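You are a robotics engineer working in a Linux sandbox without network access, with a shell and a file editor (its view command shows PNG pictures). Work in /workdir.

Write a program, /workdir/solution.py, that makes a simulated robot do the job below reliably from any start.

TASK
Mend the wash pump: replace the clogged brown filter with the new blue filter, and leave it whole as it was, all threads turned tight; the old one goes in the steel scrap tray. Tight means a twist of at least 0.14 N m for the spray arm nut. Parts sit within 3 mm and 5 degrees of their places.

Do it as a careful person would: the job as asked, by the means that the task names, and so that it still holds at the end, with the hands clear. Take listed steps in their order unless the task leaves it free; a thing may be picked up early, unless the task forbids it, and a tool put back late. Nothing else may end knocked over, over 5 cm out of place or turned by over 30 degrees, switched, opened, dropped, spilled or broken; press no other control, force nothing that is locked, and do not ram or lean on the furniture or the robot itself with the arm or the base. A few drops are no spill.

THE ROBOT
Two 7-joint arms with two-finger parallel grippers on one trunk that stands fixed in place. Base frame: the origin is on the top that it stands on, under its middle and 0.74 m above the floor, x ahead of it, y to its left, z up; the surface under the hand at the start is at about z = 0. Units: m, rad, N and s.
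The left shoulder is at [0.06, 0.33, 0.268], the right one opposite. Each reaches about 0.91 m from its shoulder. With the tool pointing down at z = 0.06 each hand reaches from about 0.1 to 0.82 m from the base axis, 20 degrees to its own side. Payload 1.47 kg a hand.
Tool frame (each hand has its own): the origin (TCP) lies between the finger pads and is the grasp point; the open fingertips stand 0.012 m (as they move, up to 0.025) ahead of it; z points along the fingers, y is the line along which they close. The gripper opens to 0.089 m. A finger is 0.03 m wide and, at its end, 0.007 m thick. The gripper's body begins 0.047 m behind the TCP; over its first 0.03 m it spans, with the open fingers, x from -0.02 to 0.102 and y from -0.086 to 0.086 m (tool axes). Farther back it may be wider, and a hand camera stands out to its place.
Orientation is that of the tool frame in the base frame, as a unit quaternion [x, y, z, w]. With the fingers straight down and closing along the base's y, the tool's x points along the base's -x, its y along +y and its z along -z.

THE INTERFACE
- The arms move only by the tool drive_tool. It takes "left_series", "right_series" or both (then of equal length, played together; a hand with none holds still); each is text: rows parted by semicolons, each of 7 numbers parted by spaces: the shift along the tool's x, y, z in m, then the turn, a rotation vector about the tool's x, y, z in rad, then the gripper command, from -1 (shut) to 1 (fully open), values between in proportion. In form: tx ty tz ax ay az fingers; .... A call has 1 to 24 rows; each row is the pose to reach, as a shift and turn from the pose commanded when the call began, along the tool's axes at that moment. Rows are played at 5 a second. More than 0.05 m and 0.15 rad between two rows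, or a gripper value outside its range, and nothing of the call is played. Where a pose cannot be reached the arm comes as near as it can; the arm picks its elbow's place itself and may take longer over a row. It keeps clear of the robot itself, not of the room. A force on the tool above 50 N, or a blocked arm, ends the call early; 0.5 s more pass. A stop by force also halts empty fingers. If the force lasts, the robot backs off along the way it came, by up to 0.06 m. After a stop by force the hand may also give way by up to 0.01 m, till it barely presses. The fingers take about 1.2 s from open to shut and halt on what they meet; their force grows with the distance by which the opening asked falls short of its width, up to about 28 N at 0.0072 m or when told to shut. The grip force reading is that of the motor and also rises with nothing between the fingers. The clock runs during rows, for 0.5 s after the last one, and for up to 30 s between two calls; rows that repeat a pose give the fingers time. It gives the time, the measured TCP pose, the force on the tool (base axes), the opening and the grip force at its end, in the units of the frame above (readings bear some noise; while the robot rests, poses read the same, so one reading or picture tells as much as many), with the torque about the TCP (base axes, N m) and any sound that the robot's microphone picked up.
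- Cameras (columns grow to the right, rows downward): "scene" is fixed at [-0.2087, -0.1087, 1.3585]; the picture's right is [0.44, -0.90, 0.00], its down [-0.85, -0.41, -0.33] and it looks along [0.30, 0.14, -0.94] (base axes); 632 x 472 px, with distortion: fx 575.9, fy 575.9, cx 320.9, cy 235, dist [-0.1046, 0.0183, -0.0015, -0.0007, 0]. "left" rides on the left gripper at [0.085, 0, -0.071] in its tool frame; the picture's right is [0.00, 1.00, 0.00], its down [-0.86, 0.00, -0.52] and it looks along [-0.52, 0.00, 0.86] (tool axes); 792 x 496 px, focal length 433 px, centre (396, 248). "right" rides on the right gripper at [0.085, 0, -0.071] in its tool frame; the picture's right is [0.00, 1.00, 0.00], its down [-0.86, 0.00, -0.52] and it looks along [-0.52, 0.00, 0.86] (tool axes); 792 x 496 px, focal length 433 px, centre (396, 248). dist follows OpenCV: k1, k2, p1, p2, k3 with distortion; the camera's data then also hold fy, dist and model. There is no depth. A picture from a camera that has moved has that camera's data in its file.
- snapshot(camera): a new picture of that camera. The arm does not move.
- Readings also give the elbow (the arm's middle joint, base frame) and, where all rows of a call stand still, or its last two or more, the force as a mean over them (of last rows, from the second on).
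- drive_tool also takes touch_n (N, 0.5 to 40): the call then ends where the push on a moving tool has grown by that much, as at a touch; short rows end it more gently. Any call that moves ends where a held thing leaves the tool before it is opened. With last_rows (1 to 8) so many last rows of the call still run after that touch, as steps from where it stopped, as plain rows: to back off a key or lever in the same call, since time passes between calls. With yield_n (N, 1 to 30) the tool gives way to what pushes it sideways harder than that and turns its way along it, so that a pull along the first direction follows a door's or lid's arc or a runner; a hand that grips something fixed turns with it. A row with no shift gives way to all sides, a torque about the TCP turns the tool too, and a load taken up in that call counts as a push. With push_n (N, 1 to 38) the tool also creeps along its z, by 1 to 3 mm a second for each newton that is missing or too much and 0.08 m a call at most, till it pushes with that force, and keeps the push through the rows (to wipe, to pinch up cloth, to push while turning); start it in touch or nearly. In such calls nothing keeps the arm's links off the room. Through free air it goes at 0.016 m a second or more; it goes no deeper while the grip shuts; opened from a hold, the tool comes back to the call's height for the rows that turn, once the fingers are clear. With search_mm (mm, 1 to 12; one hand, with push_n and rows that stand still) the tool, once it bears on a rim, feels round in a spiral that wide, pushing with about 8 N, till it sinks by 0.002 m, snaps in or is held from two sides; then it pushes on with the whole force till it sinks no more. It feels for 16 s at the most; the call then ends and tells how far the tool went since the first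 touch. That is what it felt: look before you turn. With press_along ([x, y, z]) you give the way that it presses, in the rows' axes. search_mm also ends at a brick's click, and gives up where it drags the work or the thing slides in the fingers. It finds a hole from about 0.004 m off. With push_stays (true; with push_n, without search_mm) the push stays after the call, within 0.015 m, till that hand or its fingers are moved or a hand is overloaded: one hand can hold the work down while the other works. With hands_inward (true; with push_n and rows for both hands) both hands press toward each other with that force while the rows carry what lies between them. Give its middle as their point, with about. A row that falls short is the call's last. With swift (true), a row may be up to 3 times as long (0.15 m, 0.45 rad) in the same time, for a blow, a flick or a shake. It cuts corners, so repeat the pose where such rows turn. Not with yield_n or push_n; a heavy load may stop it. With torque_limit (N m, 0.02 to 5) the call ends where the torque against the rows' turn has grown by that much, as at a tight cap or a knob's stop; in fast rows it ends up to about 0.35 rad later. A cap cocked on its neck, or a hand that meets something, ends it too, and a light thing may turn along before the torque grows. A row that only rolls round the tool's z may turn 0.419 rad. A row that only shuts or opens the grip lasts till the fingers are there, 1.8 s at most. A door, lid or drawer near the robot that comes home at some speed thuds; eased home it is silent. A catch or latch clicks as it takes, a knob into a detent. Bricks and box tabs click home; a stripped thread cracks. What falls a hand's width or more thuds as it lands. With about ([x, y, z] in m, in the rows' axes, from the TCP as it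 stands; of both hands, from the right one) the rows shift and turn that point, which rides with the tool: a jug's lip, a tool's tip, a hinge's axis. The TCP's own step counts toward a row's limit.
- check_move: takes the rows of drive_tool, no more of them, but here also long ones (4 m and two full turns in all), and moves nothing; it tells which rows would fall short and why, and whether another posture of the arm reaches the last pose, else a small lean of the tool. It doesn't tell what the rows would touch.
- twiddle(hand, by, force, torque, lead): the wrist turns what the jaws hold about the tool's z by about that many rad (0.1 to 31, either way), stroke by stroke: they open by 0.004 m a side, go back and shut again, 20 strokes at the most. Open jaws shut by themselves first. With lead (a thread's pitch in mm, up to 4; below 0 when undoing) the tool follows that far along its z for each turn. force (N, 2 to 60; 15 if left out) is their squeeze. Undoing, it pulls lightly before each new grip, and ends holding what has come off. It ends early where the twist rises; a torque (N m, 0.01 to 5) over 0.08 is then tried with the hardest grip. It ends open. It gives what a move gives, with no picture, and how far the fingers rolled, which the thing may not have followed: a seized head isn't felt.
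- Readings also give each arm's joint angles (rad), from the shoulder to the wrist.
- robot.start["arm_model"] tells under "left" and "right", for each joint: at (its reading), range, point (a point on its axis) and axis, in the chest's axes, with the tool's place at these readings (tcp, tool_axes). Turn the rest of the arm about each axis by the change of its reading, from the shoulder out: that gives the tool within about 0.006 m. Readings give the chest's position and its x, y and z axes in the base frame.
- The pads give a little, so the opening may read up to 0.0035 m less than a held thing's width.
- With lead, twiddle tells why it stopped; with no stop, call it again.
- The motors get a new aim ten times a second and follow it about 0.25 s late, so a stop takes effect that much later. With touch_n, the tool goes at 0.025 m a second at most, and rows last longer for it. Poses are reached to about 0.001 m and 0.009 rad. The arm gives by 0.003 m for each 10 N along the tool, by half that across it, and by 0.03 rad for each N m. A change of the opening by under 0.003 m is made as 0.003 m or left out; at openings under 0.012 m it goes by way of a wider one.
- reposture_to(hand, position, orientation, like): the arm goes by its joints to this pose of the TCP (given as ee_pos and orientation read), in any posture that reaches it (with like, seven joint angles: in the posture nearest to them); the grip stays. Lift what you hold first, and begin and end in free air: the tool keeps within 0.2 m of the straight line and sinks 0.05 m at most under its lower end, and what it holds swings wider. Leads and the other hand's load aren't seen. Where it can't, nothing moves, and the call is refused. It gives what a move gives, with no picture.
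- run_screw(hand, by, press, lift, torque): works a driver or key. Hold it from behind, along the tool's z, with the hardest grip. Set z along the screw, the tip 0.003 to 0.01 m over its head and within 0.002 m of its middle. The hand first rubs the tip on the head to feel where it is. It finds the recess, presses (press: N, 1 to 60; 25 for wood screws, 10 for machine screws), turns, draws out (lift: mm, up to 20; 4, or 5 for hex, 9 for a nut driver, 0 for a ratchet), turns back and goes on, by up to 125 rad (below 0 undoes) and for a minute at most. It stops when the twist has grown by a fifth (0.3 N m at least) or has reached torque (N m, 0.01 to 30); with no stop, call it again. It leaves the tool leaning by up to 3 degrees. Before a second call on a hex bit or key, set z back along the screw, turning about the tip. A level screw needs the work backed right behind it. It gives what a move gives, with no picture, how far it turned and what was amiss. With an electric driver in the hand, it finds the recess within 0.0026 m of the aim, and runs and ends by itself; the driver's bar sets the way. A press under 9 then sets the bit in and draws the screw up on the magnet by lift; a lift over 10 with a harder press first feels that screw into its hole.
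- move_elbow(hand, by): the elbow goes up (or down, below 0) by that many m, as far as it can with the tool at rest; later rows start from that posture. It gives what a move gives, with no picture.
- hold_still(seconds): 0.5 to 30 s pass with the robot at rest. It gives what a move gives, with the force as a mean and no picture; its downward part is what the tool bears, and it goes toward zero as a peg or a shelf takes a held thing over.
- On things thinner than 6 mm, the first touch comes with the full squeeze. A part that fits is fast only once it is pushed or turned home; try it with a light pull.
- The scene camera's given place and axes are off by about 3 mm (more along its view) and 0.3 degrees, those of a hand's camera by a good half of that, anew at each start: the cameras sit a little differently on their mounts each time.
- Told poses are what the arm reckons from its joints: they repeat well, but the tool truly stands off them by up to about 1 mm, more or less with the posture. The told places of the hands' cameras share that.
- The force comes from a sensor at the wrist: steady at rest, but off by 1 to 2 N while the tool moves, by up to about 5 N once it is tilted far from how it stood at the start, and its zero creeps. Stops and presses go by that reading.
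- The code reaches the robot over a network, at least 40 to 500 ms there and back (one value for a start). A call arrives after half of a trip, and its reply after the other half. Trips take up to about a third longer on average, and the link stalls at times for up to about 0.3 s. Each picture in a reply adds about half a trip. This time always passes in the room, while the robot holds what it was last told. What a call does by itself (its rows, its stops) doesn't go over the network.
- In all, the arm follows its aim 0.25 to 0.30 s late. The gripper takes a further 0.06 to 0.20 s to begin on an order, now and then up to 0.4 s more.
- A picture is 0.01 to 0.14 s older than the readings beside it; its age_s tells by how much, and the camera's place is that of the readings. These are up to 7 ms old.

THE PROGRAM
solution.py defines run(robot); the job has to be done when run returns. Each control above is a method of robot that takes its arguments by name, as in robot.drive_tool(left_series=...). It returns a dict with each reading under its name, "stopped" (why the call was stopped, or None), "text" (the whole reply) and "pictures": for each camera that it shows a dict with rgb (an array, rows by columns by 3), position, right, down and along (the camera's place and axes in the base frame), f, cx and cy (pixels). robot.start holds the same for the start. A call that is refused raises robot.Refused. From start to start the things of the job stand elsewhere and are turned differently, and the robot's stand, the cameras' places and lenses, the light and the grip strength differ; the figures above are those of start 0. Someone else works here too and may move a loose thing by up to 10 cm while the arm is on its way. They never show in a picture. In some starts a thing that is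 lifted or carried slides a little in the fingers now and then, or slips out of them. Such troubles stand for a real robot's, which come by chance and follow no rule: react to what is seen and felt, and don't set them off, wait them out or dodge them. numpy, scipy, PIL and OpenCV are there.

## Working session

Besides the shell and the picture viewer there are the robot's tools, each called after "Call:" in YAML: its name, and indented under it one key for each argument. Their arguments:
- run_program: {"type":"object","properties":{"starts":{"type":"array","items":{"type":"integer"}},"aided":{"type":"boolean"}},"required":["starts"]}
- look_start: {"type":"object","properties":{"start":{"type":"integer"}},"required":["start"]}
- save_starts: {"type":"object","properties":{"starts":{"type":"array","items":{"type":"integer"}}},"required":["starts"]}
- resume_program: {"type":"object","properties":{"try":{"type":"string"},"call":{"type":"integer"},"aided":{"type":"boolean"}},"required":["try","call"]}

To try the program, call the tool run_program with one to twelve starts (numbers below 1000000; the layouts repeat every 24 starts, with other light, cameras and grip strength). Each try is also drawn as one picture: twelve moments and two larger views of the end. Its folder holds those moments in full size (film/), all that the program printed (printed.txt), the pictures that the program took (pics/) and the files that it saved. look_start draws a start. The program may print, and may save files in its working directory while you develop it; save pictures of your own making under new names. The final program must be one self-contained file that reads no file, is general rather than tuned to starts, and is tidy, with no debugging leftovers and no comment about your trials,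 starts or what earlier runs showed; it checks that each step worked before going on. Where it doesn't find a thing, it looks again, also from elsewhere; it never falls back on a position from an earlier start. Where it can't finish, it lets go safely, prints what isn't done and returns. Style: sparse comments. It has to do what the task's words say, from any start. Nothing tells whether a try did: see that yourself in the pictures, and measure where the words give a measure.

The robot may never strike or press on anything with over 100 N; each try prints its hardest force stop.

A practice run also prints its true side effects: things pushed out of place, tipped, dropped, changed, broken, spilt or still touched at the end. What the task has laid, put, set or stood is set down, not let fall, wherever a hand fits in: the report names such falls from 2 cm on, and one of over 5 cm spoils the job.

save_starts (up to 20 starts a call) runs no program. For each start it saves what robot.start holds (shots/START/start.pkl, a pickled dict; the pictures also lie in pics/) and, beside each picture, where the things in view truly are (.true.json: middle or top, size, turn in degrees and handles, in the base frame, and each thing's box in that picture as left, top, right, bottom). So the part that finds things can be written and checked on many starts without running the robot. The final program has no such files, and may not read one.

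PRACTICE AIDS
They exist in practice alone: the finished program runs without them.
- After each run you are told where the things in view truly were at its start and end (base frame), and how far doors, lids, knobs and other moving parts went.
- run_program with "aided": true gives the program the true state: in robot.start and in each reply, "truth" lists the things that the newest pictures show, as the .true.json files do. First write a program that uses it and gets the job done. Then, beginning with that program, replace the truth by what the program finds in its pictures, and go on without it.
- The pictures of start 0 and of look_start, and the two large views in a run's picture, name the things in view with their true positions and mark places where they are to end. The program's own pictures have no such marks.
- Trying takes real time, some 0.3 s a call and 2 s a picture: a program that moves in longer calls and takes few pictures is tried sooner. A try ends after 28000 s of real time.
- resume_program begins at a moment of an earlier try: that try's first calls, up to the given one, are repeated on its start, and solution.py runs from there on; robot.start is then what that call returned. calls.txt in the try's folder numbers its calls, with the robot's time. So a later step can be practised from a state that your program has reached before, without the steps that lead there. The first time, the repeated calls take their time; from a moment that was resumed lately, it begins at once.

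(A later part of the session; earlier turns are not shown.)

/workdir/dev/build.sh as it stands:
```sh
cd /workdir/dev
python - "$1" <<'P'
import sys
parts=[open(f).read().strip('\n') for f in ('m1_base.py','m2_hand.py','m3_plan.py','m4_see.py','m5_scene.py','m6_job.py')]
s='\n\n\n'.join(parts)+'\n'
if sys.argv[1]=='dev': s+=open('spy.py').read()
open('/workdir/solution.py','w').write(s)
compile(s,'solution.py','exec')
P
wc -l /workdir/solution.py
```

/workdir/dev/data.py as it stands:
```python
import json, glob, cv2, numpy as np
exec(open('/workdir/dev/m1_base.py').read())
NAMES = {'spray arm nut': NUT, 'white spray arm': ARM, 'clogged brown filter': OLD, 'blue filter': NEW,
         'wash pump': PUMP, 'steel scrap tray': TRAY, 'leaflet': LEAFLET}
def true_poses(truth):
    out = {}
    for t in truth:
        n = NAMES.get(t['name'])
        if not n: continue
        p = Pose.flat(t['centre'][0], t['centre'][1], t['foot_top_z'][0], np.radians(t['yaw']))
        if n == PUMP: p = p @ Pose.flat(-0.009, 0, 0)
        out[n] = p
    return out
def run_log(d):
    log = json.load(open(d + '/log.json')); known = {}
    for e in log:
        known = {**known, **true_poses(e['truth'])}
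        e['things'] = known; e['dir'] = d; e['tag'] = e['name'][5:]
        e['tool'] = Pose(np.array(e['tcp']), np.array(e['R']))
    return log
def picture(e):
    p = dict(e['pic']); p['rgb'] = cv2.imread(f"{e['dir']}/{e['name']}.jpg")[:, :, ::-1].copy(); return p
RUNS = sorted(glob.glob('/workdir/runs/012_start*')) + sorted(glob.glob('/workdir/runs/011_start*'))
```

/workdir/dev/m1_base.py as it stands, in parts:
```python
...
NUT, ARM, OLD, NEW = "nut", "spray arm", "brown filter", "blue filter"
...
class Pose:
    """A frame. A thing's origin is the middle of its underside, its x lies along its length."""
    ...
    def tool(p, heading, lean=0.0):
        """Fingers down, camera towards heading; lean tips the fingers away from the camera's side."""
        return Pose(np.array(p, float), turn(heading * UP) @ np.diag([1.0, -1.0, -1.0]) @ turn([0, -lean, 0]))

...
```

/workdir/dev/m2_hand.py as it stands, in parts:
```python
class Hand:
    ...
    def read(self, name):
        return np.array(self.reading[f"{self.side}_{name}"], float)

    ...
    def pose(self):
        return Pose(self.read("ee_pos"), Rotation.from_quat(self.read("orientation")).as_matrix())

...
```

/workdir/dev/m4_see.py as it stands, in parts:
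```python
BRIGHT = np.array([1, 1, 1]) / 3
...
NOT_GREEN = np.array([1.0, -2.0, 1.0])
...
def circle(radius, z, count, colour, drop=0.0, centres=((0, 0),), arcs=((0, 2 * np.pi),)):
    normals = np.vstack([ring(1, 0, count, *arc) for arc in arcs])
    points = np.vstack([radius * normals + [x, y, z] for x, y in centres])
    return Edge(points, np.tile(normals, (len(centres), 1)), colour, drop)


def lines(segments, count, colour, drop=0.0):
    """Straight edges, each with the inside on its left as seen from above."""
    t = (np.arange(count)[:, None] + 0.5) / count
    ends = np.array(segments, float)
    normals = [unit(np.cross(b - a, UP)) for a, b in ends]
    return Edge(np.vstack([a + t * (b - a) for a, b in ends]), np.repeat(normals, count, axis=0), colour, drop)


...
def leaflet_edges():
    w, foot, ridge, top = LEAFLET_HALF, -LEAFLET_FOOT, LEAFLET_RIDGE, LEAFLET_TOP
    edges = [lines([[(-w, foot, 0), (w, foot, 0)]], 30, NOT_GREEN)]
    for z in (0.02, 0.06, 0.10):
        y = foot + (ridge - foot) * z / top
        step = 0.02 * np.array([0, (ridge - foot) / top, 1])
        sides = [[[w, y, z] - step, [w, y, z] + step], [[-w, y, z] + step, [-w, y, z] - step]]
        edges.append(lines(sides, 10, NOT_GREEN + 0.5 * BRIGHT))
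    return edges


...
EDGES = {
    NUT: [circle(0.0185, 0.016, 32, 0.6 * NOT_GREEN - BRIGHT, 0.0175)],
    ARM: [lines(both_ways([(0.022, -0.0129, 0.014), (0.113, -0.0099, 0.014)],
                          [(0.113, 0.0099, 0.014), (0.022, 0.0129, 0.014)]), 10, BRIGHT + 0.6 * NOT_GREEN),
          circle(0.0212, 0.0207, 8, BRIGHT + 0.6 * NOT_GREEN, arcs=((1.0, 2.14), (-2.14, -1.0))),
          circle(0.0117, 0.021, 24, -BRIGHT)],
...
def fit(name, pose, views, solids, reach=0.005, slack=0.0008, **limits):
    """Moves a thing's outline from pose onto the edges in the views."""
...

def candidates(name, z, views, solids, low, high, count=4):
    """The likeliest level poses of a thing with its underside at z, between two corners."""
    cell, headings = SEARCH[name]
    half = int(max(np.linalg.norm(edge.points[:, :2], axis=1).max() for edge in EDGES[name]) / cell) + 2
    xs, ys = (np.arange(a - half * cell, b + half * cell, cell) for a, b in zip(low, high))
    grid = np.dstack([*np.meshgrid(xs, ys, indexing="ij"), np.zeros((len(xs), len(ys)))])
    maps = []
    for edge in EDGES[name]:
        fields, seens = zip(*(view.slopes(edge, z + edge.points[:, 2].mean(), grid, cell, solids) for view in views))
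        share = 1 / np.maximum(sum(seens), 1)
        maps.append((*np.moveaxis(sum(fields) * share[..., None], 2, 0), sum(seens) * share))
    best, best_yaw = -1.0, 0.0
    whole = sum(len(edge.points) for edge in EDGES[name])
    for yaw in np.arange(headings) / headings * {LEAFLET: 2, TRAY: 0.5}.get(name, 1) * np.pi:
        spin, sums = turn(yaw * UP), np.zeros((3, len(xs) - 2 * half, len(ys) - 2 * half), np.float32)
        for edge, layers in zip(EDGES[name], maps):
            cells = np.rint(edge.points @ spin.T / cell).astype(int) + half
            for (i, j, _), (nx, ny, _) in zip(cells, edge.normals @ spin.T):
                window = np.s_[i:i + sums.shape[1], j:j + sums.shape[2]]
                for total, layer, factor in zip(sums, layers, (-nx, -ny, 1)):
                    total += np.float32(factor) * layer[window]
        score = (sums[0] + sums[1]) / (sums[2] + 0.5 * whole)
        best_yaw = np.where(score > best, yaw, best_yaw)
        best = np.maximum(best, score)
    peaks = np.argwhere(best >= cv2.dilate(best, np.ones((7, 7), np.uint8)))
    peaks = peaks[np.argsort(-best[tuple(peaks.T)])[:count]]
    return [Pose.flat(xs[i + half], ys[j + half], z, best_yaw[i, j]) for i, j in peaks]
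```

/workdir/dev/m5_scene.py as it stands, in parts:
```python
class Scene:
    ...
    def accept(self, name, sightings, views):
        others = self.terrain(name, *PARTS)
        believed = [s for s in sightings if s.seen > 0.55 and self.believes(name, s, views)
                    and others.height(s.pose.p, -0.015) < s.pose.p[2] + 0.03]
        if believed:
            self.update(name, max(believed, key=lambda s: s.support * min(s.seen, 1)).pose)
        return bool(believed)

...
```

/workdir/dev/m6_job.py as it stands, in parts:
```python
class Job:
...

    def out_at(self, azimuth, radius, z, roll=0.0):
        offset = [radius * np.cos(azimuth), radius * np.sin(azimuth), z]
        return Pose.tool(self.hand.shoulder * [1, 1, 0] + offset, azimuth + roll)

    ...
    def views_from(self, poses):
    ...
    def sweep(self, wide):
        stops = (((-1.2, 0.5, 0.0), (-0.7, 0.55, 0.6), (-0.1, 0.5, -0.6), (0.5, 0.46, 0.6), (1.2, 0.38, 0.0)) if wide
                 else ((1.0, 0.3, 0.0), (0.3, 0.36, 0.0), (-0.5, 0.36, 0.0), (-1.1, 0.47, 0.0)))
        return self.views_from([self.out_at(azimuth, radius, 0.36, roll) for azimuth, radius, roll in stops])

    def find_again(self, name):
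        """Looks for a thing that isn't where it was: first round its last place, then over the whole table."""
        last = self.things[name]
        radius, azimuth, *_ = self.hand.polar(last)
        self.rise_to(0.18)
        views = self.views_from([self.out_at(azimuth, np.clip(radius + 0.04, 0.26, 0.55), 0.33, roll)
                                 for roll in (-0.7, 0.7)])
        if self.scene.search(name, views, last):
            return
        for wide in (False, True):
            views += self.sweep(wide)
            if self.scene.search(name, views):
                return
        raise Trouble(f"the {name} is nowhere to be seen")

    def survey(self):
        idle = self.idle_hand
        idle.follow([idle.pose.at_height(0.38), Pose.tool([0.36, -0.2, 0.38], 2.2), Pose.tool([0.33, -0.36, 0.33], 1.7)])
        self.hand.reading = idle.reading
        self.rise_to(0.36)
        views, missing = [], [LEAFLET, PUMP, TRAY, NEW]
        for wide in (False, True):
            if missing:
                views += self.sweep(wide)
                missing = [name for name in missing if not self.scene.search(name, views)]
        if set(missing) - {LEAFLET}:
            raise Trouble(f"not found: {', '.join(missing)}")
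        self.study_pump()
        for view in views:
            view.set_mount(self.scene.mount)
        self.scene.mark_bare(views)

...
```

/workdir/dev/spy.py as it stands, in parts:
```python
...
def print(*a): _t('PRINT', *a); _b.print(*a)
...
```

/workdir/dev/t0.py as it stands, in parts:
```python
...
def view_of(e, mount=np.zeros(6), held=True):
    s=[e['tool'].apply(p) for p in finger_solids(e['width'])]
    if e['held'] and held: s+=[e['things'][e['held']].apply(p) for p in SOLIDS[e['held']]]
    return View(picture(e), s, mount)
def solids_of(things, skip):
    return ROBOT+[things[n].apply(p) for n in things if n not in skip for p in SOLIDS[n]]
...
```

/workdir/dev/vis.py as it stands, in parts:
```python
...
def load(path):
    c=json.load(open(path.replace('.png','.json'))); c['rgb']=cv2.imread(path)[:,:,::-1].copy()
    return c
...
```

```bash
cd /workdir/dev; cat > t7.py <<'E'
exec(open('/workdir/dev/t0.py').read())
import pickle
M=pickle.load(open('mounts.pkl','rb')); np.set_printoptions(precision=2)
D=[]
for d in RUNS:
    for e in run_log(d):
        if e['tag'] in('hover_nut','near_nut','at_nut') and e['things'][NUT].p[2]<.01: D.append((e,view_of(e,M[d])))
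for R,z,dr in ((.0185,.016,.0175),(.018,.018,.018),(.0183,.0175,.0175),(.0185,.017,.017),(.0182,.017,.017)):
    EDGES[NUT]=[circle(R,z,32,0.6*NOT_GREEN-BRIGHT,dr)]; st={}
    for e,v in D:
        t=e['things'][NUT]; s=fit(NUT,t,[v],solids_of(e['things'],[NUT]))
        st.setdefault(e['tag'],[]).append([((s.pose.p-t.p)@Pose.tool([0,0,0],e['tool'].yaw).R)[0]*1000,s.support])
    print(R,z,dr,[(k,np.mean(a,0),np.min(a,0)[1].round(2)) for k,a in st.items()], np.std(np.array(st['near_nut'])[:,0]-np.array(st['hover_nut'])[:,0]))
E
python t7.py
```

```text
0.0185 0.016 0.0175 [('hover_nut', array([-0.39,  0.81]), np.float64(0.69)), ('near_nut', array([-1.18,  0.84]), np.float64(0.62)), ('at_nut', array([-2.7 ,  0.63]), np.float64(0.48))] 0.2943337267542014
0.018 0.018 0.018 [('hover_nut', array([0.36, 0.81]), np.float64(0.57)), ('near_nut', array([-0.08,  0.82]), np.float64(0.62)), ('at_nut', array([-0.78,  0.67]), np.float64(0.47))] 0.3868767288195132
0.0183 0.0175 0.0175 [('hover_nut', array([0.31, 0.81]), np.float64(0.69)), ('near_nut', array([-0.14,  0.85]), np.float64(0.62)), ('at_nut', array([-1.1 ,  0.68]), np.float64(0.5))] 0.2996575624504716
0.0185 0.017 0.017 [('hover_nut', array([0.21, 0.81]), np.float64(0.69)), ('near_nut', array([-0.33,  0.84]), np.float64(0.64)), ('at_nut', array([-1.51,  0.67]), np.float64(0.53))] 0.25701882314786945
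0.0182 0.017 0.017 [('hover_nut', array([-0.01,  0.79]), np.float64(0.57)), ('near_nut', array([-0.61,  0.76]), np.float64(0.56)), ('at_nut', array([-1.56,  0.61]), np.float64(0.48))] 0.47015042379031147
```

```bash
cd /workdir/dev; python - <<'E'
s=open('m4_see.py').read()
s=s.replace("circle(0.0185, 0.016, 32, 0.6 * NOT_GREEN - BRIGHT, 0.0175)","circle(0.0183, 0.0175, 32, 0.6 * NOT_GREEN - BRIGHT, 0.0175)")
s=s.replace("edges = [lines([[(-w, foot, 0), (w, foot, 0)]], 30, NOT_GREEN)]","edges = [lines([[(-w, foot, 0), (w, foot, 0)]], 60, NOT_GREEN)]")
s=s.replace("low, high, count=4):","low, high, count=8):")
open('m4_see.py','w').write(s)
s=open('m5_scene.py').read()
s=s.replace("s.support * min(s.seen, 1)","s.support * min(s.seen, 1.5)")
open('m5_scene.py','w').write(s)
s=open('m6_job.py').read()
s=s.replace('''    def out_at(self, azimuth, radius, z, roll=0.0):
        offset = [radius * np.cos(azimuth), radius * np.sin(azimuth), z]
        return Pose.tool(self.hand.shoulder * [1, 1, 0] + offset, azimuth + roll)''','''    def out_at(self, azimuth, radius, z, roll=0.0, lean=0.0):
        offset = [radius * np.cos(azimuth), radius * np.sin(azimuth), z]
        return Pose.tool(self.hand.shoulder * [1, 1, 0] + offset, azimuth + roll, lean)''')
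a=s.index("        stops = ((("); b=s.index("    def find_again")
s=s[:a]+'''        stops = (((-1.0, 0.5), (-0.6, 0.54), (-0.1, 0.5), (0.5, 0.46), (1.3, 0.36)) if wide
                 else ((1.0, 0.32), (0.3, 0.38), (-0.45, 0.38), (-1.1, 0.46)))
        return self.views_from([self.out_at(azimuth, radius, 0.36, lean=-0.35) for azimuth, radius in stops])

'''+s[b:]
s=s.replace("Pose.tool([0.33, -0.36, 0.33], 1.7)])","Pose.tool([0.34, -0.39, 0.33], 1.1)])")
open('m6_job.py','w').write(s)
E
bash build.sh dev
```

```text
1245 /workdir/solution.py
```

Call:
run_program:
  starts: [5,7,8,11,14,15,17,18,19,20,21,23]
  aided: true

```text
start 5: the program ran to its end; ended at 457 s after 321 calls; force stops 0; side effects: none; picture: runs/014_start5/film.png
truly, at the start (base frame, m): blue filter middle [0.226, 0.411, 0.015], turned -23.0 degrees; white spray arm middle [0.17, 0.15, 0.087], turned -90.0 degrees; spray arm nut middle [0.17, 0.15, 0.11], turned -90.0 degrees; clogged brown filter middle [0.17, 0.15, 0.061], turned -90.0 degrees; pump scrap top [0.2, -0.16, 0.004], turned -90.0 degrees; leaflet middle [0.517, 0.105, 0.133], turned -85.0 degrees; wash pump middle [0.17, 0.141, 0.057], turned -90.0 degrees; steel scrap tray middle [0.2, -0.16, 0.011], turned -90.0 degrees
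truly, at the end (base frame, m): blue filter middle [0.171, 0.15, 0.061], turned -108.0 degrees; white spray arm middle [0.171, 0.15, 0.087], turned -90.0 degrees; spray arm nut middle [0.171, 0.151, 0.11], turned -87.0 degrees; clogged brown filter middle [0.199, -0.162, 0.019], turned -106.0 degrees; pump scrap top [0.2, -0.16, 0.004], turned -90.0 degrees; wash pump middle [0.171, 0.142, 0.057], turned -90.0 degrees; leaflet middle [0.517, 0.105, 0.133], turned -85.0 degrees; steel scrap tray middle [0.2, -0.16, 0.011], turned -90.0 degrees
hole search
The pump has its new filter, the nut is tight and the old filter is in the tray.

start 7: the program ran to its end; ended at 557 s after 330 calls; force stops 0; side effects: none; picture: runs/014_start7/film.png
truly, at the start (base frame, m): blue filter middle [0.279, 0.452, 0.015], turned 147.0 degrees; white spray arm middle [0.17, 0.15, 0.087], turned -90.0 degrees; spray arm nut middle [0.17, 0.15, 0.11], turned -90.0 degrees; clogged brown filter middle [0.17, 0.15, 0.061], turned -90.0 degrees; pump scrap top [0.2, -0.16, 0.004], turned -90.0 degrees; leaflet middle [0.512, 0.044, 0.133], turned -101.0 degrees; wash pump middle [0.17, 0.141, 0.057], turned -90.0 degrees; steel scrap tray middle [0.2, -0.16, 0.011], turned -90.0 degrees
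truly, at the end (base frame, m): blue filter middle [0.171, 0.151, 0.061], turned 60.0 degrees; white spray arm middle [0.17, 0.151, 0.087], turned -90.0 degrees; spray arm nut middle [0.17, 0.152, 0.11], turned -180.0 degrees; clogged brown filter middle [0.2, -0.162, 0.019], turned -106.0 degrees; pump scrap top [0.2, -0.16, 0.004], turned -90.0 degrees; wash pump middle [0.17, 0.143, 0.057], turned -90.0 degrees; leaflet middle [0.512, 0.044, 0.133], turned -101.0 degrees; steel scrap tray middle [0.2, -0.16, 0.011], turned -90.0 degrees
found again pump [ 0.1706  0.153  -0.    ] err [ 0.6  1.  -0. ] yaw -0.0 tilt 0.0/0
The pump has its new filter, the nut is tight and the old filter is in the tray.

start 8: the program ran to its end; ended at 458 s after 317 calls; force stops 0; side effects: none; picture: runs/014_start8/film.png
truly, at the start (base frame, m): blue filter middle [0.213, 0.396, 0.015], turned 138.0 degrees; white spray arm middle [0.17, 0.15, 0.087], turned -90.0 degrees; spray arm nut middle [0.17, 0.15, 0.11], turned -90.0 degrees; clogged brown filter middle [0.17, 0.15, 0.061], turned -90.0 degrees; pump scrap top [0.2, -0.16, 0.004], turned -90.0 degrees; leaflet middle [0.474, 0.016, 0.133], turned -84.0 degrees
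truly, at the end (base frame, m): blue filter middle [0.17, 0.149, 0.061], turned 51.0 degrees; white spray arm middle [0.17, 0.149, 0.087], turned -90.0 degrees; spray arm nut middle [0.17, 0.15, 0.11], turned -77.0 degrees; clogged brown filter middle [0.199, -0.161, 0.019], turned -106.0 degrees; pump scrap top [0.2, -0.16, 0.004], turned -90.0 degrees; wash pump middle [0.17, 0.141, 0.057], turned -90.0 degrees; leaflet middle [0.474, 0.016, 0.133], turned -84.0 degrees; steel scrap tray middle [0.2, -0.16, 0.011], turned -90.0 degrees
The pump has its new filter, the nut is tight and the old filter is in the tray.

start 11: the program ran to its end; ended at 419 s after 306 calls; force stops 0; side effects: none; picture: runs/014_start11/film.png
truly, at the start (base frame, m): blue filter middle [0.271, 0.491, 0.015], turned 14.0 degrees; white spray arm middle [0.17, 0.15, 0.087], turned -90.0 degrees; spray arm nut middle [0.17, 0.15, 0.11], turned -90.0 degrees; clogged brown filter middle [0.17, 0.15, 0.061], turned -90.0 degrees; pump scrap top [0.2, -0.16, 0.004], turned -90.0 degrees; leaflet middle [0.492, 0.066, 0.133], turned -80.0 degrees; wash pump middle [0.17, 0.141, 0.057], turned -90.0 degrees; steel scrap tray middle [0.2, -0.16, 0.011], turned -90.0 degrees
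truly, at the end (base frame, m): blue filter middle [0.171, 0.149, 0.061], turned -81.0 degrees; white spray arm middle [0.17, 0.15, 0.087], turned -90.0 degrees; spray arm nut middle [0.17, 0.15, 0.11], turned -84.0 degrees; clogged brown filter middle [0.2, -0.161, 0.019], turned -106.0 degrees; pump scrap top [0.2, -0.16, 0.004], turned -90.0 degrees; wash pump middle [0.17, 0.142, 0.057], turned -90.0 degrees; leaflet middle [0.492, 0.066, 0.133], turned -80.0 degrees; steel scrap tray middle [0.2, -0.16, 0.011], turned -90.0 degrees
Stopped: the blue filter isn't seen in its place. Not done: check the result.

start 14: the program ran to its end; ended at 443 s after 325 calls; force stops 0; side effects: none; picture: runs/014_start14/film.png
truly, at the start (base frame, m): blue filter middle [0.247, 0.406, 0.015], turned -23.0 degrees; white spray arm middle [0.17, 0.15, 0.087], turned -90.0 degrees; spray arm nut middle [0.17, 0.15, 0.11], turned -90.0 degrees; clogged brown filter middle [0.17, 0.15, 0.061], turned -90.0 degrees; pump scrap top [0.2, -0.16, 0.004], turned -90.0 degrees; leaflet middle [0.459, 0.042, 0.133], turned -83.0 degrees; wash pump middle [0.17, 0.141, 0.057], turned -90.0 degrees; steel scrap tray middle [0.2, -0.16, 0.011], turned -90.0 degrees
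truly, at the end (base frame, m): blue filter middle [0.17, 0.15, 0.061], turned -103.0 degrees; white spray arm middle [0.17, 0.149, 0.087], turned -90.0 degrees; spray arm nut middle [0.17, 0.15, 0.11], turned -77.0 degrees; clogged brown filter middle [0.201, -0.161, 0.019], turned -106.0 degrees; pump scrap top [0.2, -0.16, 0.004], turned -90.0 degrees; wash pump middle [0.17, 0.142, 0.057], turned -90.0 degrees; leaflet middle [0.459, 0.042, 0.133], turned -83.0 degrees; steel scrap tray middle [0.2, -0.16, 0.011], turned -90.0 degrees
The pump has its new filter, the nut is tight and the old filter is in the tray.

start 15: the program ran to its end; ended at 477 s after 316 calls; force stops 0; side effects: none; picture: runs/014_start15/film.png
truly, at the start (base frame, m): blue filter middle [0.225, 0.438, 0.015], turned 66.0 degrees; white spray arm middle [0.17, 0.15, 0.087], turned -90.0 degrees; spray arm nut middle [0.17, 0.15, 0.11], turned -90.0 degrees; clogged brown filter middle [0.17, 0.15, 0.061], turned -90.0 degrees; pump scrap top [0.2, -0.16, 0.004], turned -90.0 degrees; leaflet middle [0.478, 0.136, 0.133], turned -80.0 degrees
truly, at the end (base frame, m): blue filter middle [0.17, 0.149, 0.061], turned -26.0 degrees; white spray arm middle [0.17, 0.15, 0.087], turned -90.0 degrees; spray arm nut middle [0.17, 0.15, 0.11], turned -94.0 degrees; clogged brown filter middle [0.201, -0.161, 0.019], turned -106.0 degrees; pump scrap top [0.2, -0.16, 0.004], turned -90.0 degrees; wash pump middle [0.17, 0.142, 0.057], turned -90.0 degrees; leaflet middle [0.478, 0.136, 0.133], turned -80.0 degrees; steel scrap tray middle [0.2, -0.16, 0.011], turned -90.0 degrees
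The pump has its new filter, the nut is tight and the old filter is in the tray.

start 17: the program ran to its end; ended at 454 s after 327 calls; force stops 0; side effects: none; picture: runs/014_start17/film.png
truly, at the start (base frame, m): blue filter middle [0.279, 0.425, 0.015], turned -139.0 degrees; white spray arm middle [0.17, 0.15, 0.087], turned -90.0 degrees; spray arm nut middle [0.17, 0.15, 0.11], turned -90.0 degrees; clogged brown filter middle [0.17, 0.15, 0.061], turned -90.0 degrees; pump scrap top [0.2, -0.16, 0.004], turned -90.0 degrees; wash pump middle [0.17, 0.141, 0.057], turned -90.0 degrees; leaflet middle [0.525, 0.273, 0.133], turned -83.0 degrees; steel scrap tray middle [0.2, -0.16, 0.011], turned -90.0 degrees
truly, at the end (base frame, m): blue filter middle [0.17, 0.151, 0.061], turned 138.0 degrees; white spray arm middle [0.17, 0.149, 0.087], turned -90.0 degrees; spray arm nut middle [0.17, 0.15, 0.11], turned -84.0 degrees; clogged brown filter middle [0.201, -0.16, 0.019], turned -106.0 degrees; pump scrap top [0.2, -0.16, 0.004], turned -90.0 degrees; wash pump middle [0.17, 0.142, 0.057], turned -90.0 degrees; steel scrap tray middle [0.2, -0.16, 0.011], turned -90.0 degrees; leaflet middle [0.525, 0.273, 0.133], turned -83.0 degrees
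Stopped: the blue filter isn't seen in its place. Not done: check the result.

start 18: the program ran to its end; ended at 462 s after 315 calls; force stops 0; side effects: none; picture: runs/014_start18/film.png
truly, at the start (base frame, m): blue filter middle [0.301, 0.419, 0.015], turned 8.0 degrees; white spray arm middle [0.17, 0.15, 0.087], turned -90.0 degrees; spray arm nut middle [0.17, 0.15, 0.11], turned -90.0 degrees; clogged brown filter middle [0.17, 0.15, 0.061], turned -90.0 degrees; pump scrap top [0.2, -0.16, 0.004], turned -90.0 degrees; leaflet middle [0.45, 0.06, 0.133], turned -96.0 degrees; wash pump middle [0.17, 0.141, 0.057], turned -90.0 degrees; steel scrap tray middle [0.2, -0.16, 0.011], turned -90.0 degrees
truly, at the end (base frame, m): blue filter middle [0.171, 0.15, 0.061], turned -72.0 degrees; white spray arm middle [0.17, 0.149, 0.087], turned -90.0 degrees; spray arm nut middle [0.17, 0.15, 0.11], turned -79.0 degrees; clogged brown filter middle [0.2, -0.16, 0.019], turned -106.0 degrees; pump scrap top [0.2, -0.16, 0.004], turned -90.0 degrees; wash pump middle [0.17, 0.141, 0.057], turned -90.0 degrees; leaflet middle [0.45, 0.06, 0.133], turned -96.0 degrees; steel scrap tray middle [0.2, -0.16, 0.011], turned -90.0 degrees
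The pump has its new filter, the nut is tight and the old filter is in the tray.

start 19: the program ran to its end; ended at 463 s after 337 calls; force stops 0; side effects: none; picture: runs/014_start19/film.png
truly, at the start (base frame, m): blue filter middle [0.205, 0.473, 0.015], turned -125.0 degrees; white spray arm middle [0.17, 0.15, 0.087], turned -90.0 degrees; spray arm nut middle [0.17, 0.15, 0.11], turned -90.0 degrees; clogged brown filter middle [0.17, 0.15, 0.061], turned -90.0 degrees; pump scrap top [0.2, -0.16, 0.004], turned -90.0 degrees; leaflet middle [0.534, 0.093, 0.133], turned -87.0 degrees; wash pump middle [0.17, 0.141, 0.057], turned -90.0 degrees; steel scrap tray middle [0.2, -0.16, 0.011], turned -90.0 degrees
truly, at the end (base frame, m): blue filter middle [0.17, 0.149, 0.061], turned 132.0 degrees; white spray arm middle [0.17, 0.149, 0.087], turned -90.0 degrees; spray arm nut middle [0.169, 0.15, 0.11], turned -71.0 degrees; clogged brown filter middle [0.2, -0.161, 0.019], turned -104.0 degrees; pump scrap top [0.2, -0.16, 0.004], turned -90.0 degrees; wash pump middle [0.169, 0.141, 0.057], turned -90.0 degrees; leaflet middle [0.534, 0.093, 0.133], turned -87.0 degrees; steel scrap tray middle [0.2, -0.16, 0.011], turned -90.0 degrees
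unwound
Trying again: the spray arm slipped out of the fingers.
found again spray arm [ 0.3376  0.1788 -0.    ] err [-0.4 -0.2 -0. ] yaw -0.1 tilt 0.0/0
The pump has its new filter, the nut is tight and the old filter is in the tray.

start 20: the program ran to its end; ended at 556 s after 317 calls; force stops 0; side effects: none; picture: runs/014_start20/film.png
truly, at the start (base frame, m): blue filter middle [0.163, 0.484, 0.015], turned 123.0 degrees; white spray arm middle [0.17, 0.15, 0.087], turned -90.0 degrees; spray arm nut middle [0.17, 0.15, 0.11], turned -90.0 degrees; clogged brown filter middle [0.17, 0.15, 0.061], turned -90.0 degrees; pump scrap top [0.2, -0.16, 0.004], turned -90.0 degrees; leaflet middle [0.447, 0.041, 0.133], turned -93.0 degrees; wash pump middle [0.17, 0.141, 0.057], turned -90.0 degrees; steel scrap tray middle [0.2, -0.16, 0.011], turned -90.0 degrees
truly, at the end (base frame, m): blue filter middle [0.17, 0.15, 0.061], turned 9.0 degrees; white spray arm middle [0.17, 0.15, 0.087], turned -90.0 degrees; spray arm nut middle [0.17, 0.15, 0.11], turned -71.0 degrees; clogged brown filter middle [0.2, -0.161, 0.019], turned -106.0 degrees; pump scrap top [0.2, -0.16, 0.004], turned -90.0 degrees; wash pump middle [0.17, 0.142, 0.057], turned -90.0 degrees; leaflet middle [0.447, 0.041, 0.133], turned -93.0 degrees; steel scrap tray middle [0.2, -0.16, 0.011], turned -90.0 degrees
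The pump has its new filter, the nut is tight and the old filter is in the tray.

start 21: the program ran to its end; ended at 444 s after 324 calls; force stops 0; side effects: none; picture: runs/014_start21/film.png
truly, at the start (base frame, m): blue filter middle [0.294, 0.394, 0.015], turned 69.0 degrees; white spray arm middle [0.17, 0.15, 0.087], turned -90.0 degrees; spray arm nut middle [0.17, 0.15, 0.11], turned -90.0 degrees; clogged brown filter middle [0.17, 0.15, 0.061], turned -90.0 degrees; pump scrap top [0.2, -0.16, 0.004], turned -90.0 degrees; leaflet middle [0.52, 0.093, 0.133], turned -86.0 degrees; wash pump middle [0.17, 0.141, 0.057], turned -90.0 degrees; steel scrap tray middle [0.2, -0.16, 0.011], turned -90.0 degrees
truly, at the end (base frame, m): blue filter middle [0.17, 0.15, 0.061], turned -11.0 degrees; white spray arm middle [0.17, 0.149, 0.087], turned -90.0 degrees; spray arm nut middle [0.17, 0.15, 0.11], turned -87.0 degrees; clogged brown filter middle [0.201, -0.16, 0.019], turned -105.0 degrees; pump scrap top [0.2, -0.16, 0.004], turned -90.0 degrees; wash pump middle [0.17, 0.141, 0.057], turned -90.0 degrees; leaflet middle [0.52, 0.093, 0.133], turned -86.0 degrees; steel scrap tray middle [0.2, -0.16, 0.011], turned -90.0 degrees
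Stopped: the blue filter isn't seen in its place. Not done: check the result.

start 23: the program ran to its end; ended at 512 s after 405 calls; force stops 0; side effects: none; picture: runs/014_start23/film.png
truly, at the start (base frame, m): blue filter middle [0.295, 0.428, 0.015], turned -53.0 degrees; white spray arm middle [0.17, 0.15, 0.087], turned -90.0 degrees; spray arm nut middle [0.17, 0.15, 0.11], turned -90.0 degrees; clogged brown filter middle [0.17, 0.15, 0.061], turned -90.0 degrees; pump scrap top [0.2, -0.16, 0.004], turned -90.0 degrees; leaflet middle [0.523, 0.196, 0.133], turned -96.0 degrees; wash pump middle [0.17, 0.141, 0.057], turned -90.0 degrees; steel scrap tray middle [0.2, -0.16, 0.011], turned -90.0 degrees
truly, at the end (base frame, m): blue filter middle [0.171, 0.15, 0.061], turned -134.0 degrees; white spray arm middle [0.171, 0.15, 0.087], turned -90.0 degrees; spray arm nut middle [0.17, 0.15, 0.11], turned -51.0 degrees; clogged brown filter middle [0.201, -0.161, 0.019], turned -106.0 degrees; pump scrap top [0.2, -0.16, 0.004], turned -90.0 degrees; wash pump middle [0.17, 0.142, 0.057], turned -90.0 degrees; leaflet middle [0.523, 0.196, 0.133], turned -96.0 degrees; steel scrap tray middle [0.2, -0.16, 0.011], turned -90.0 degrees
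found again pump [ 0.1708  0.1501 -0.    ] err [ 0.8  0.1 -0. ] yaw -0.2 tilt 0.0/0
found again pump [ 0.1708  0.1502 -0.    ] err [ 0.8  0.2 -0. ] yaw -0.1 tilt 0.0/0
found again pump [ 0.1707  0.1504 -0.    ] err [ 0.7  0.4 -0. ] yaw -0.1 tilt 0.0/0
found again pump [ 0.1706  0.1503 -0.    ] err [ 0.6  0.3 -0. ] yaw -0.1 tilt 0.0/0
Trying again: the brown filter can't be got at.
found again brown filter [0.1708 0.1496 0.046 ] err [ 0.8 -0.4  0. ] yaw -0.0 tilt 0.0/0
Stopped: the blue filter isn't seen in its place. Not done: check the result.
```

```bash
cd /workdir/runs; for s in 7 23 19; do echo == $s; grep -E "lower nut|turn [0-9]|tight" 014_start$s/trace.txt | tail -4 | cut -c1-120; grep draw_tight 014_start$s/calls2.txt | sed 's/.*q=\[[^]]*, \([-0-9.]*\)\] F=/\1 /' | cut -c1-70; done; for s in 11 17 21 23; do tail -3 014_start$s/trace.txt | head -2| cut -c1-150; done; for s in 7 23; do grep -B3 -A1 "NO  pump" 014_start$s/trace.txt | awk '$1>30' | head -12| cut -c1-150; done
```

```text
== 7
 304  514.3 turn 4.2 0.1001 [-3.3 -2.9  1.3] [0.   0.02 0.03] 
 312  528.5 turn 4.2 0.1 [ 3.4 -0.5  0.6] [ 0.04 -0.01 -0.19] stopped in row 11 (left hand): the torque grew by the amou
 316  532.9 tight True [0.05 0.   0.43]
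 328  553.7 PRINT The pump has its new filter, the nut is tight and the old filter is in the tray.
-1.546 [3.1, 0.9, 1.0] T=[0.13, -0.13, 0.25] w=0.0376  []
-1.576 [3.1, 2.0, 1.3] T=[0.02, -0.02, 0.22] w=0.0376  []
-1.609 [3.0, 2.1, 1.3] T=[0.11, -0.17, 0.24] w=0.0376  []
-1.637 [2.3, 0.9, 0.5] T=[0.05, 0.0, 0.43] w=0.038  []
== 23
 368  468.0 turn 4.2 0.1012 [-4.7  1.5  2.3] [-0.07  0.03  0.02] 
 376  479.0 turn 4.2 0.1001 [1.2 4.1 1.8] [ 0.05  0.01 -0.01] 
 384  489.1 turn 4.2 0.1 [ 2.5 -0.6  0.3] [-0.11  0.04 -0.13] stopped in row 7 (left hand): the torque grew by the amoun
 391  494.6 tight True [-0.1   0.08  0.33]
0.305 [4.4, 0.5, 1.0] T=[-0.15, 0.14, 0.15] w=0.0372  []
0.272 [4.0, 0.3, 0.7] T=[-0.2, 0.11, 0.15] w=0.0372  []
0.248 [4.3, 0.3, 0.7] T=[-0.2, 0.14, 0.22] w=0.0372  []
0.211 [2.7, -3.6, 0.3] T=[-0.18, 0.17, 0.18] w=0.0372  []
0.176 [2.2, -4.4, 0.7] T=[-0.12, 0.16, 0.24] w=0.0372  []
0.14 [1.5, -4.4, 0.5] T=[-0.13, 0.11, 0.24] w=0.0372  []
0.112 [1.8, -4.2, 0.7] T=[-0.1, 0.08, 0.33] w=0.0372  []
== 19
 311  431.5 turn 4.2 0.1001 [ 0.1 -0.5  0.3] [ 0.02 -0.04 -0.01] 
 316  439.1 turn 4.2 0.1 [-1.  -0.1  0.6] [ 0.06 -0.01 -0.09] stopped in row 7 (left hand): the torque grew by the amoun
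 323  445.0 tight True [ 0.06 -0.06  0.25]
 335  460.5 PRINT The pump has its new filter, the nut is tight and the old filter is in the tray.
0.016 [-0.7, -0.2, 0.2] T=[0.06, -0.08, 0.14] w=0.0374  []
-0.019 [-0.1, 0.1, 0.3] T=[0.03, -0.06, 0.17] w=0.0374  []
-0.052 [-0.6, -0.3, 0.3] T=[0.05, -0.07, 0.19] w=0.0374  []
-0.087 [-0.7, -0.5, 0.2] T=[0.05, -0.05, 0.21] w=0.0374  []
-0.12 [-0.4, -0.3, 0.3] T=[0.07, -0.07, 0.23] w=0.0374  []
-0.15 [-0.2, -0.3, 0.2] T=[0.08, -0.07, 0.25] w=0.0374  []
-0.185 [-0.7, -0.5, 0.3] T=[0.06, -0.06, 0.25] w=0.0374  []
 304  417.3     yes pump sup 0.93 seen 1.44 doubt 0.11 [0.1709 0.1495 0.    ] err [ 0.9 -1.5  0. ] yaw 0.0 tilt 0.0/0
 304  417.3     yes blue filter sup 0.95 seen 1.34 doubt 0.13 [0.1716 0.1483 0.0492] err [ 0.6 -0.7  3.2] yaw -0.0 tilt 0.0/0
 325  451.4     yes pump sup 0.94 seen 1.42 doubt 0.11 [0.1709 0.1498 0.    ] err [ 0.9 -1.2  0. ] yaw 0.1 tilt 0.0/0
 325  451.4     yes blue filter sup 0.92 seen 1.35 doubt 0.13 [0.1709 0.1495 0.0496] err [ 0.9 -1.5  3.6] yaw -0.0 tilt 0.0/0
 322  442.1     yes pump sup 0.93 seen 1.41 doubt 0.12 [0.1693 0.1506 0.    ] err [-0.7  0.6  0. ] yaw -0.1 tilt 0.0/0
 322  442.1     yes blue filter sup 0.88 seen 1.34 doubt 0.14 [0.1697 0.1502 0.0491] err [-0.3  0.2  3.1] yaw -0.0 tilt 0.0/0
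 403  510.2     yes pump sup 0.94 seen 1.43 doubt 0.11 [0.1706 0.15   0.    ] err [ 0.6 -1.   0. ] yaw -0.1 tilt 0.0/0
 403  510.2     yes blue filter sup 0.89 seen 1.33 doubt 0.13 [0.1715 0.1492 0.0501] err [ 0.5 -0.8  4.1] yaw 0.0 tilt 0.0/0
 153  262.3     yes pump sup 0.76 seen 0.73 doubt 0.16 [0.1705 0.1537 0.    ] err [0.5 1.7 0. ] yaw -0.0 tilt 0.0/0
 153  262.3     yes brown filter sup 0.92 seen 0.80 doubt 0.10 [0.1704 0.1527 0.046 ] err [0.4 1.7 0. ] yaw -0.0 tilt 0.0/0
 157  267.9 look d031_take-approach-still_there
 157  267.9     NO  pump sup 0.42 seen 0.52 doubt 0.13 [0.1705 0.1531 0.    ] err [0.5 1.1 0. ] yaw 0.3 tilt 0.0/0
 161  273.0 look d032_take-approach-still_there-find_again-views_from
 164  277.9 look d033_take-approach-still_there-find_again-views_from
 164  277.9     yes pump sup 0.97 seen 2.00 doubt 0.12 [ 0.1706  0.153  -0.    ] err [ 0.6  1.  -0. ] yaw -0.0 tilt 0.0/0
 164  277.9     NO  pump sup 0.35 seen 1.58 doubt 0.34 [ 0.1718  0.0936 -0.    ] err [  1.8 -58.4  -0. ] yaw 1.0 tilt 0.0/0
 164  277.9     NO  pump sup 0.39 seen 2.00 doubt 0.24 [ 0.1539  0.1697 -0.    ] err [-16.1  17.7  -0. ] yaw -89.0 tilt 0.0/0
 164  277.9     NO  pump sup 0.35 seen 2.00 doubt 0.27 [ 0.1713  0.1826 -0.    ] err [ 1.3 30.6 -0. ] yaw 0.1 tilt 0.0/0
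 164  277.9     NO  pump sup 0.32 seen 2.00 doubt 0.27 [ 0.1549  0.1852 -0.    ] err [-15.1  33.2  -0. ] yaw -90.0 tilt 0.0/0
 164  277.9     NO  pump sup 0.42 seen 1.93 doubt 0.23 [ 0.1883  0.1701 -0.    ] err [18.3 18.1 -0. ] yaw 89.5 tilt 0.0/0
 154  206.1     yes pump sup 0.75 seen 0.76 doubt 0.14 [0.1705 0.1496 0.    ] err [ 0.5 -0.4  0. ] yaw -0.3 tilt 0.0/0
 154  206.1     yes brown filter sup 0.76 seen 0.81 doubt 0.12 [0.1704 0.1492 0.046 ] err [ 0.4 -0.8  0. ] yaw -0.0 tilt 0.0/0
 159  211.0 look d031_take-approach-still_there
 159  211.0     NO  pump sup 0.39 seen 0.51 doubt 0.14 [0.1708 0.1501 0.    ] err [0.8 0.1 0. ] yaw -0.1 tilt 0.0/0
 163  215.8 look d032_take-approach-still_there-find_again-views_from
 166  219.5 look d033_take-approach-still_there-find_again-views_from
 166  219.5     yes pump sup 0.97 seen 2.00 doubt 0.12 [ 0.1708  0.1501 -0.    ] err [ 0.8  0.1 -0. ] yaw -0.2 tilt 0.0/0
 166  219.5     NO  pump sup 0.36 seen 1.56 doubt 0.31 [ 0.2371  0.1259 -0.    ] err [ 67.1 -24.1  -0. ] yaw 37.6 tilt 0.0/0
 166  219.5     NO  pump sup 0.35 seen 1.29 doubt 0.30 [0.1294 0.0437 0.    ] err [ -40.6 -106.3    0. ] yaw -40.7 tilt 0.0/0
 166  219.5     NO  pump sup 0.35 seen 1.53 doubt 0.28 [ 0.2073  0.0962 -0.    ] err [ 37.3 -53.8  -0. ] yaw -34.8 tilt 0.0/0
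 166  219.5     yes pump sup 0.44 seen 1.88 doubt 0.22 [ 0.1888  0.1674 -0.    ] err [18.8 17.4 -0. ] yaw 89.7 tilt 0.0/0
 166  219.5     NO  pump sup 0.31 seen 1.52 doubt 0.31 [0.2669 0.1291 0.    ] err [ 96.9 -20.9   0. ] yaw 53.7 tilt 0.0/0
```

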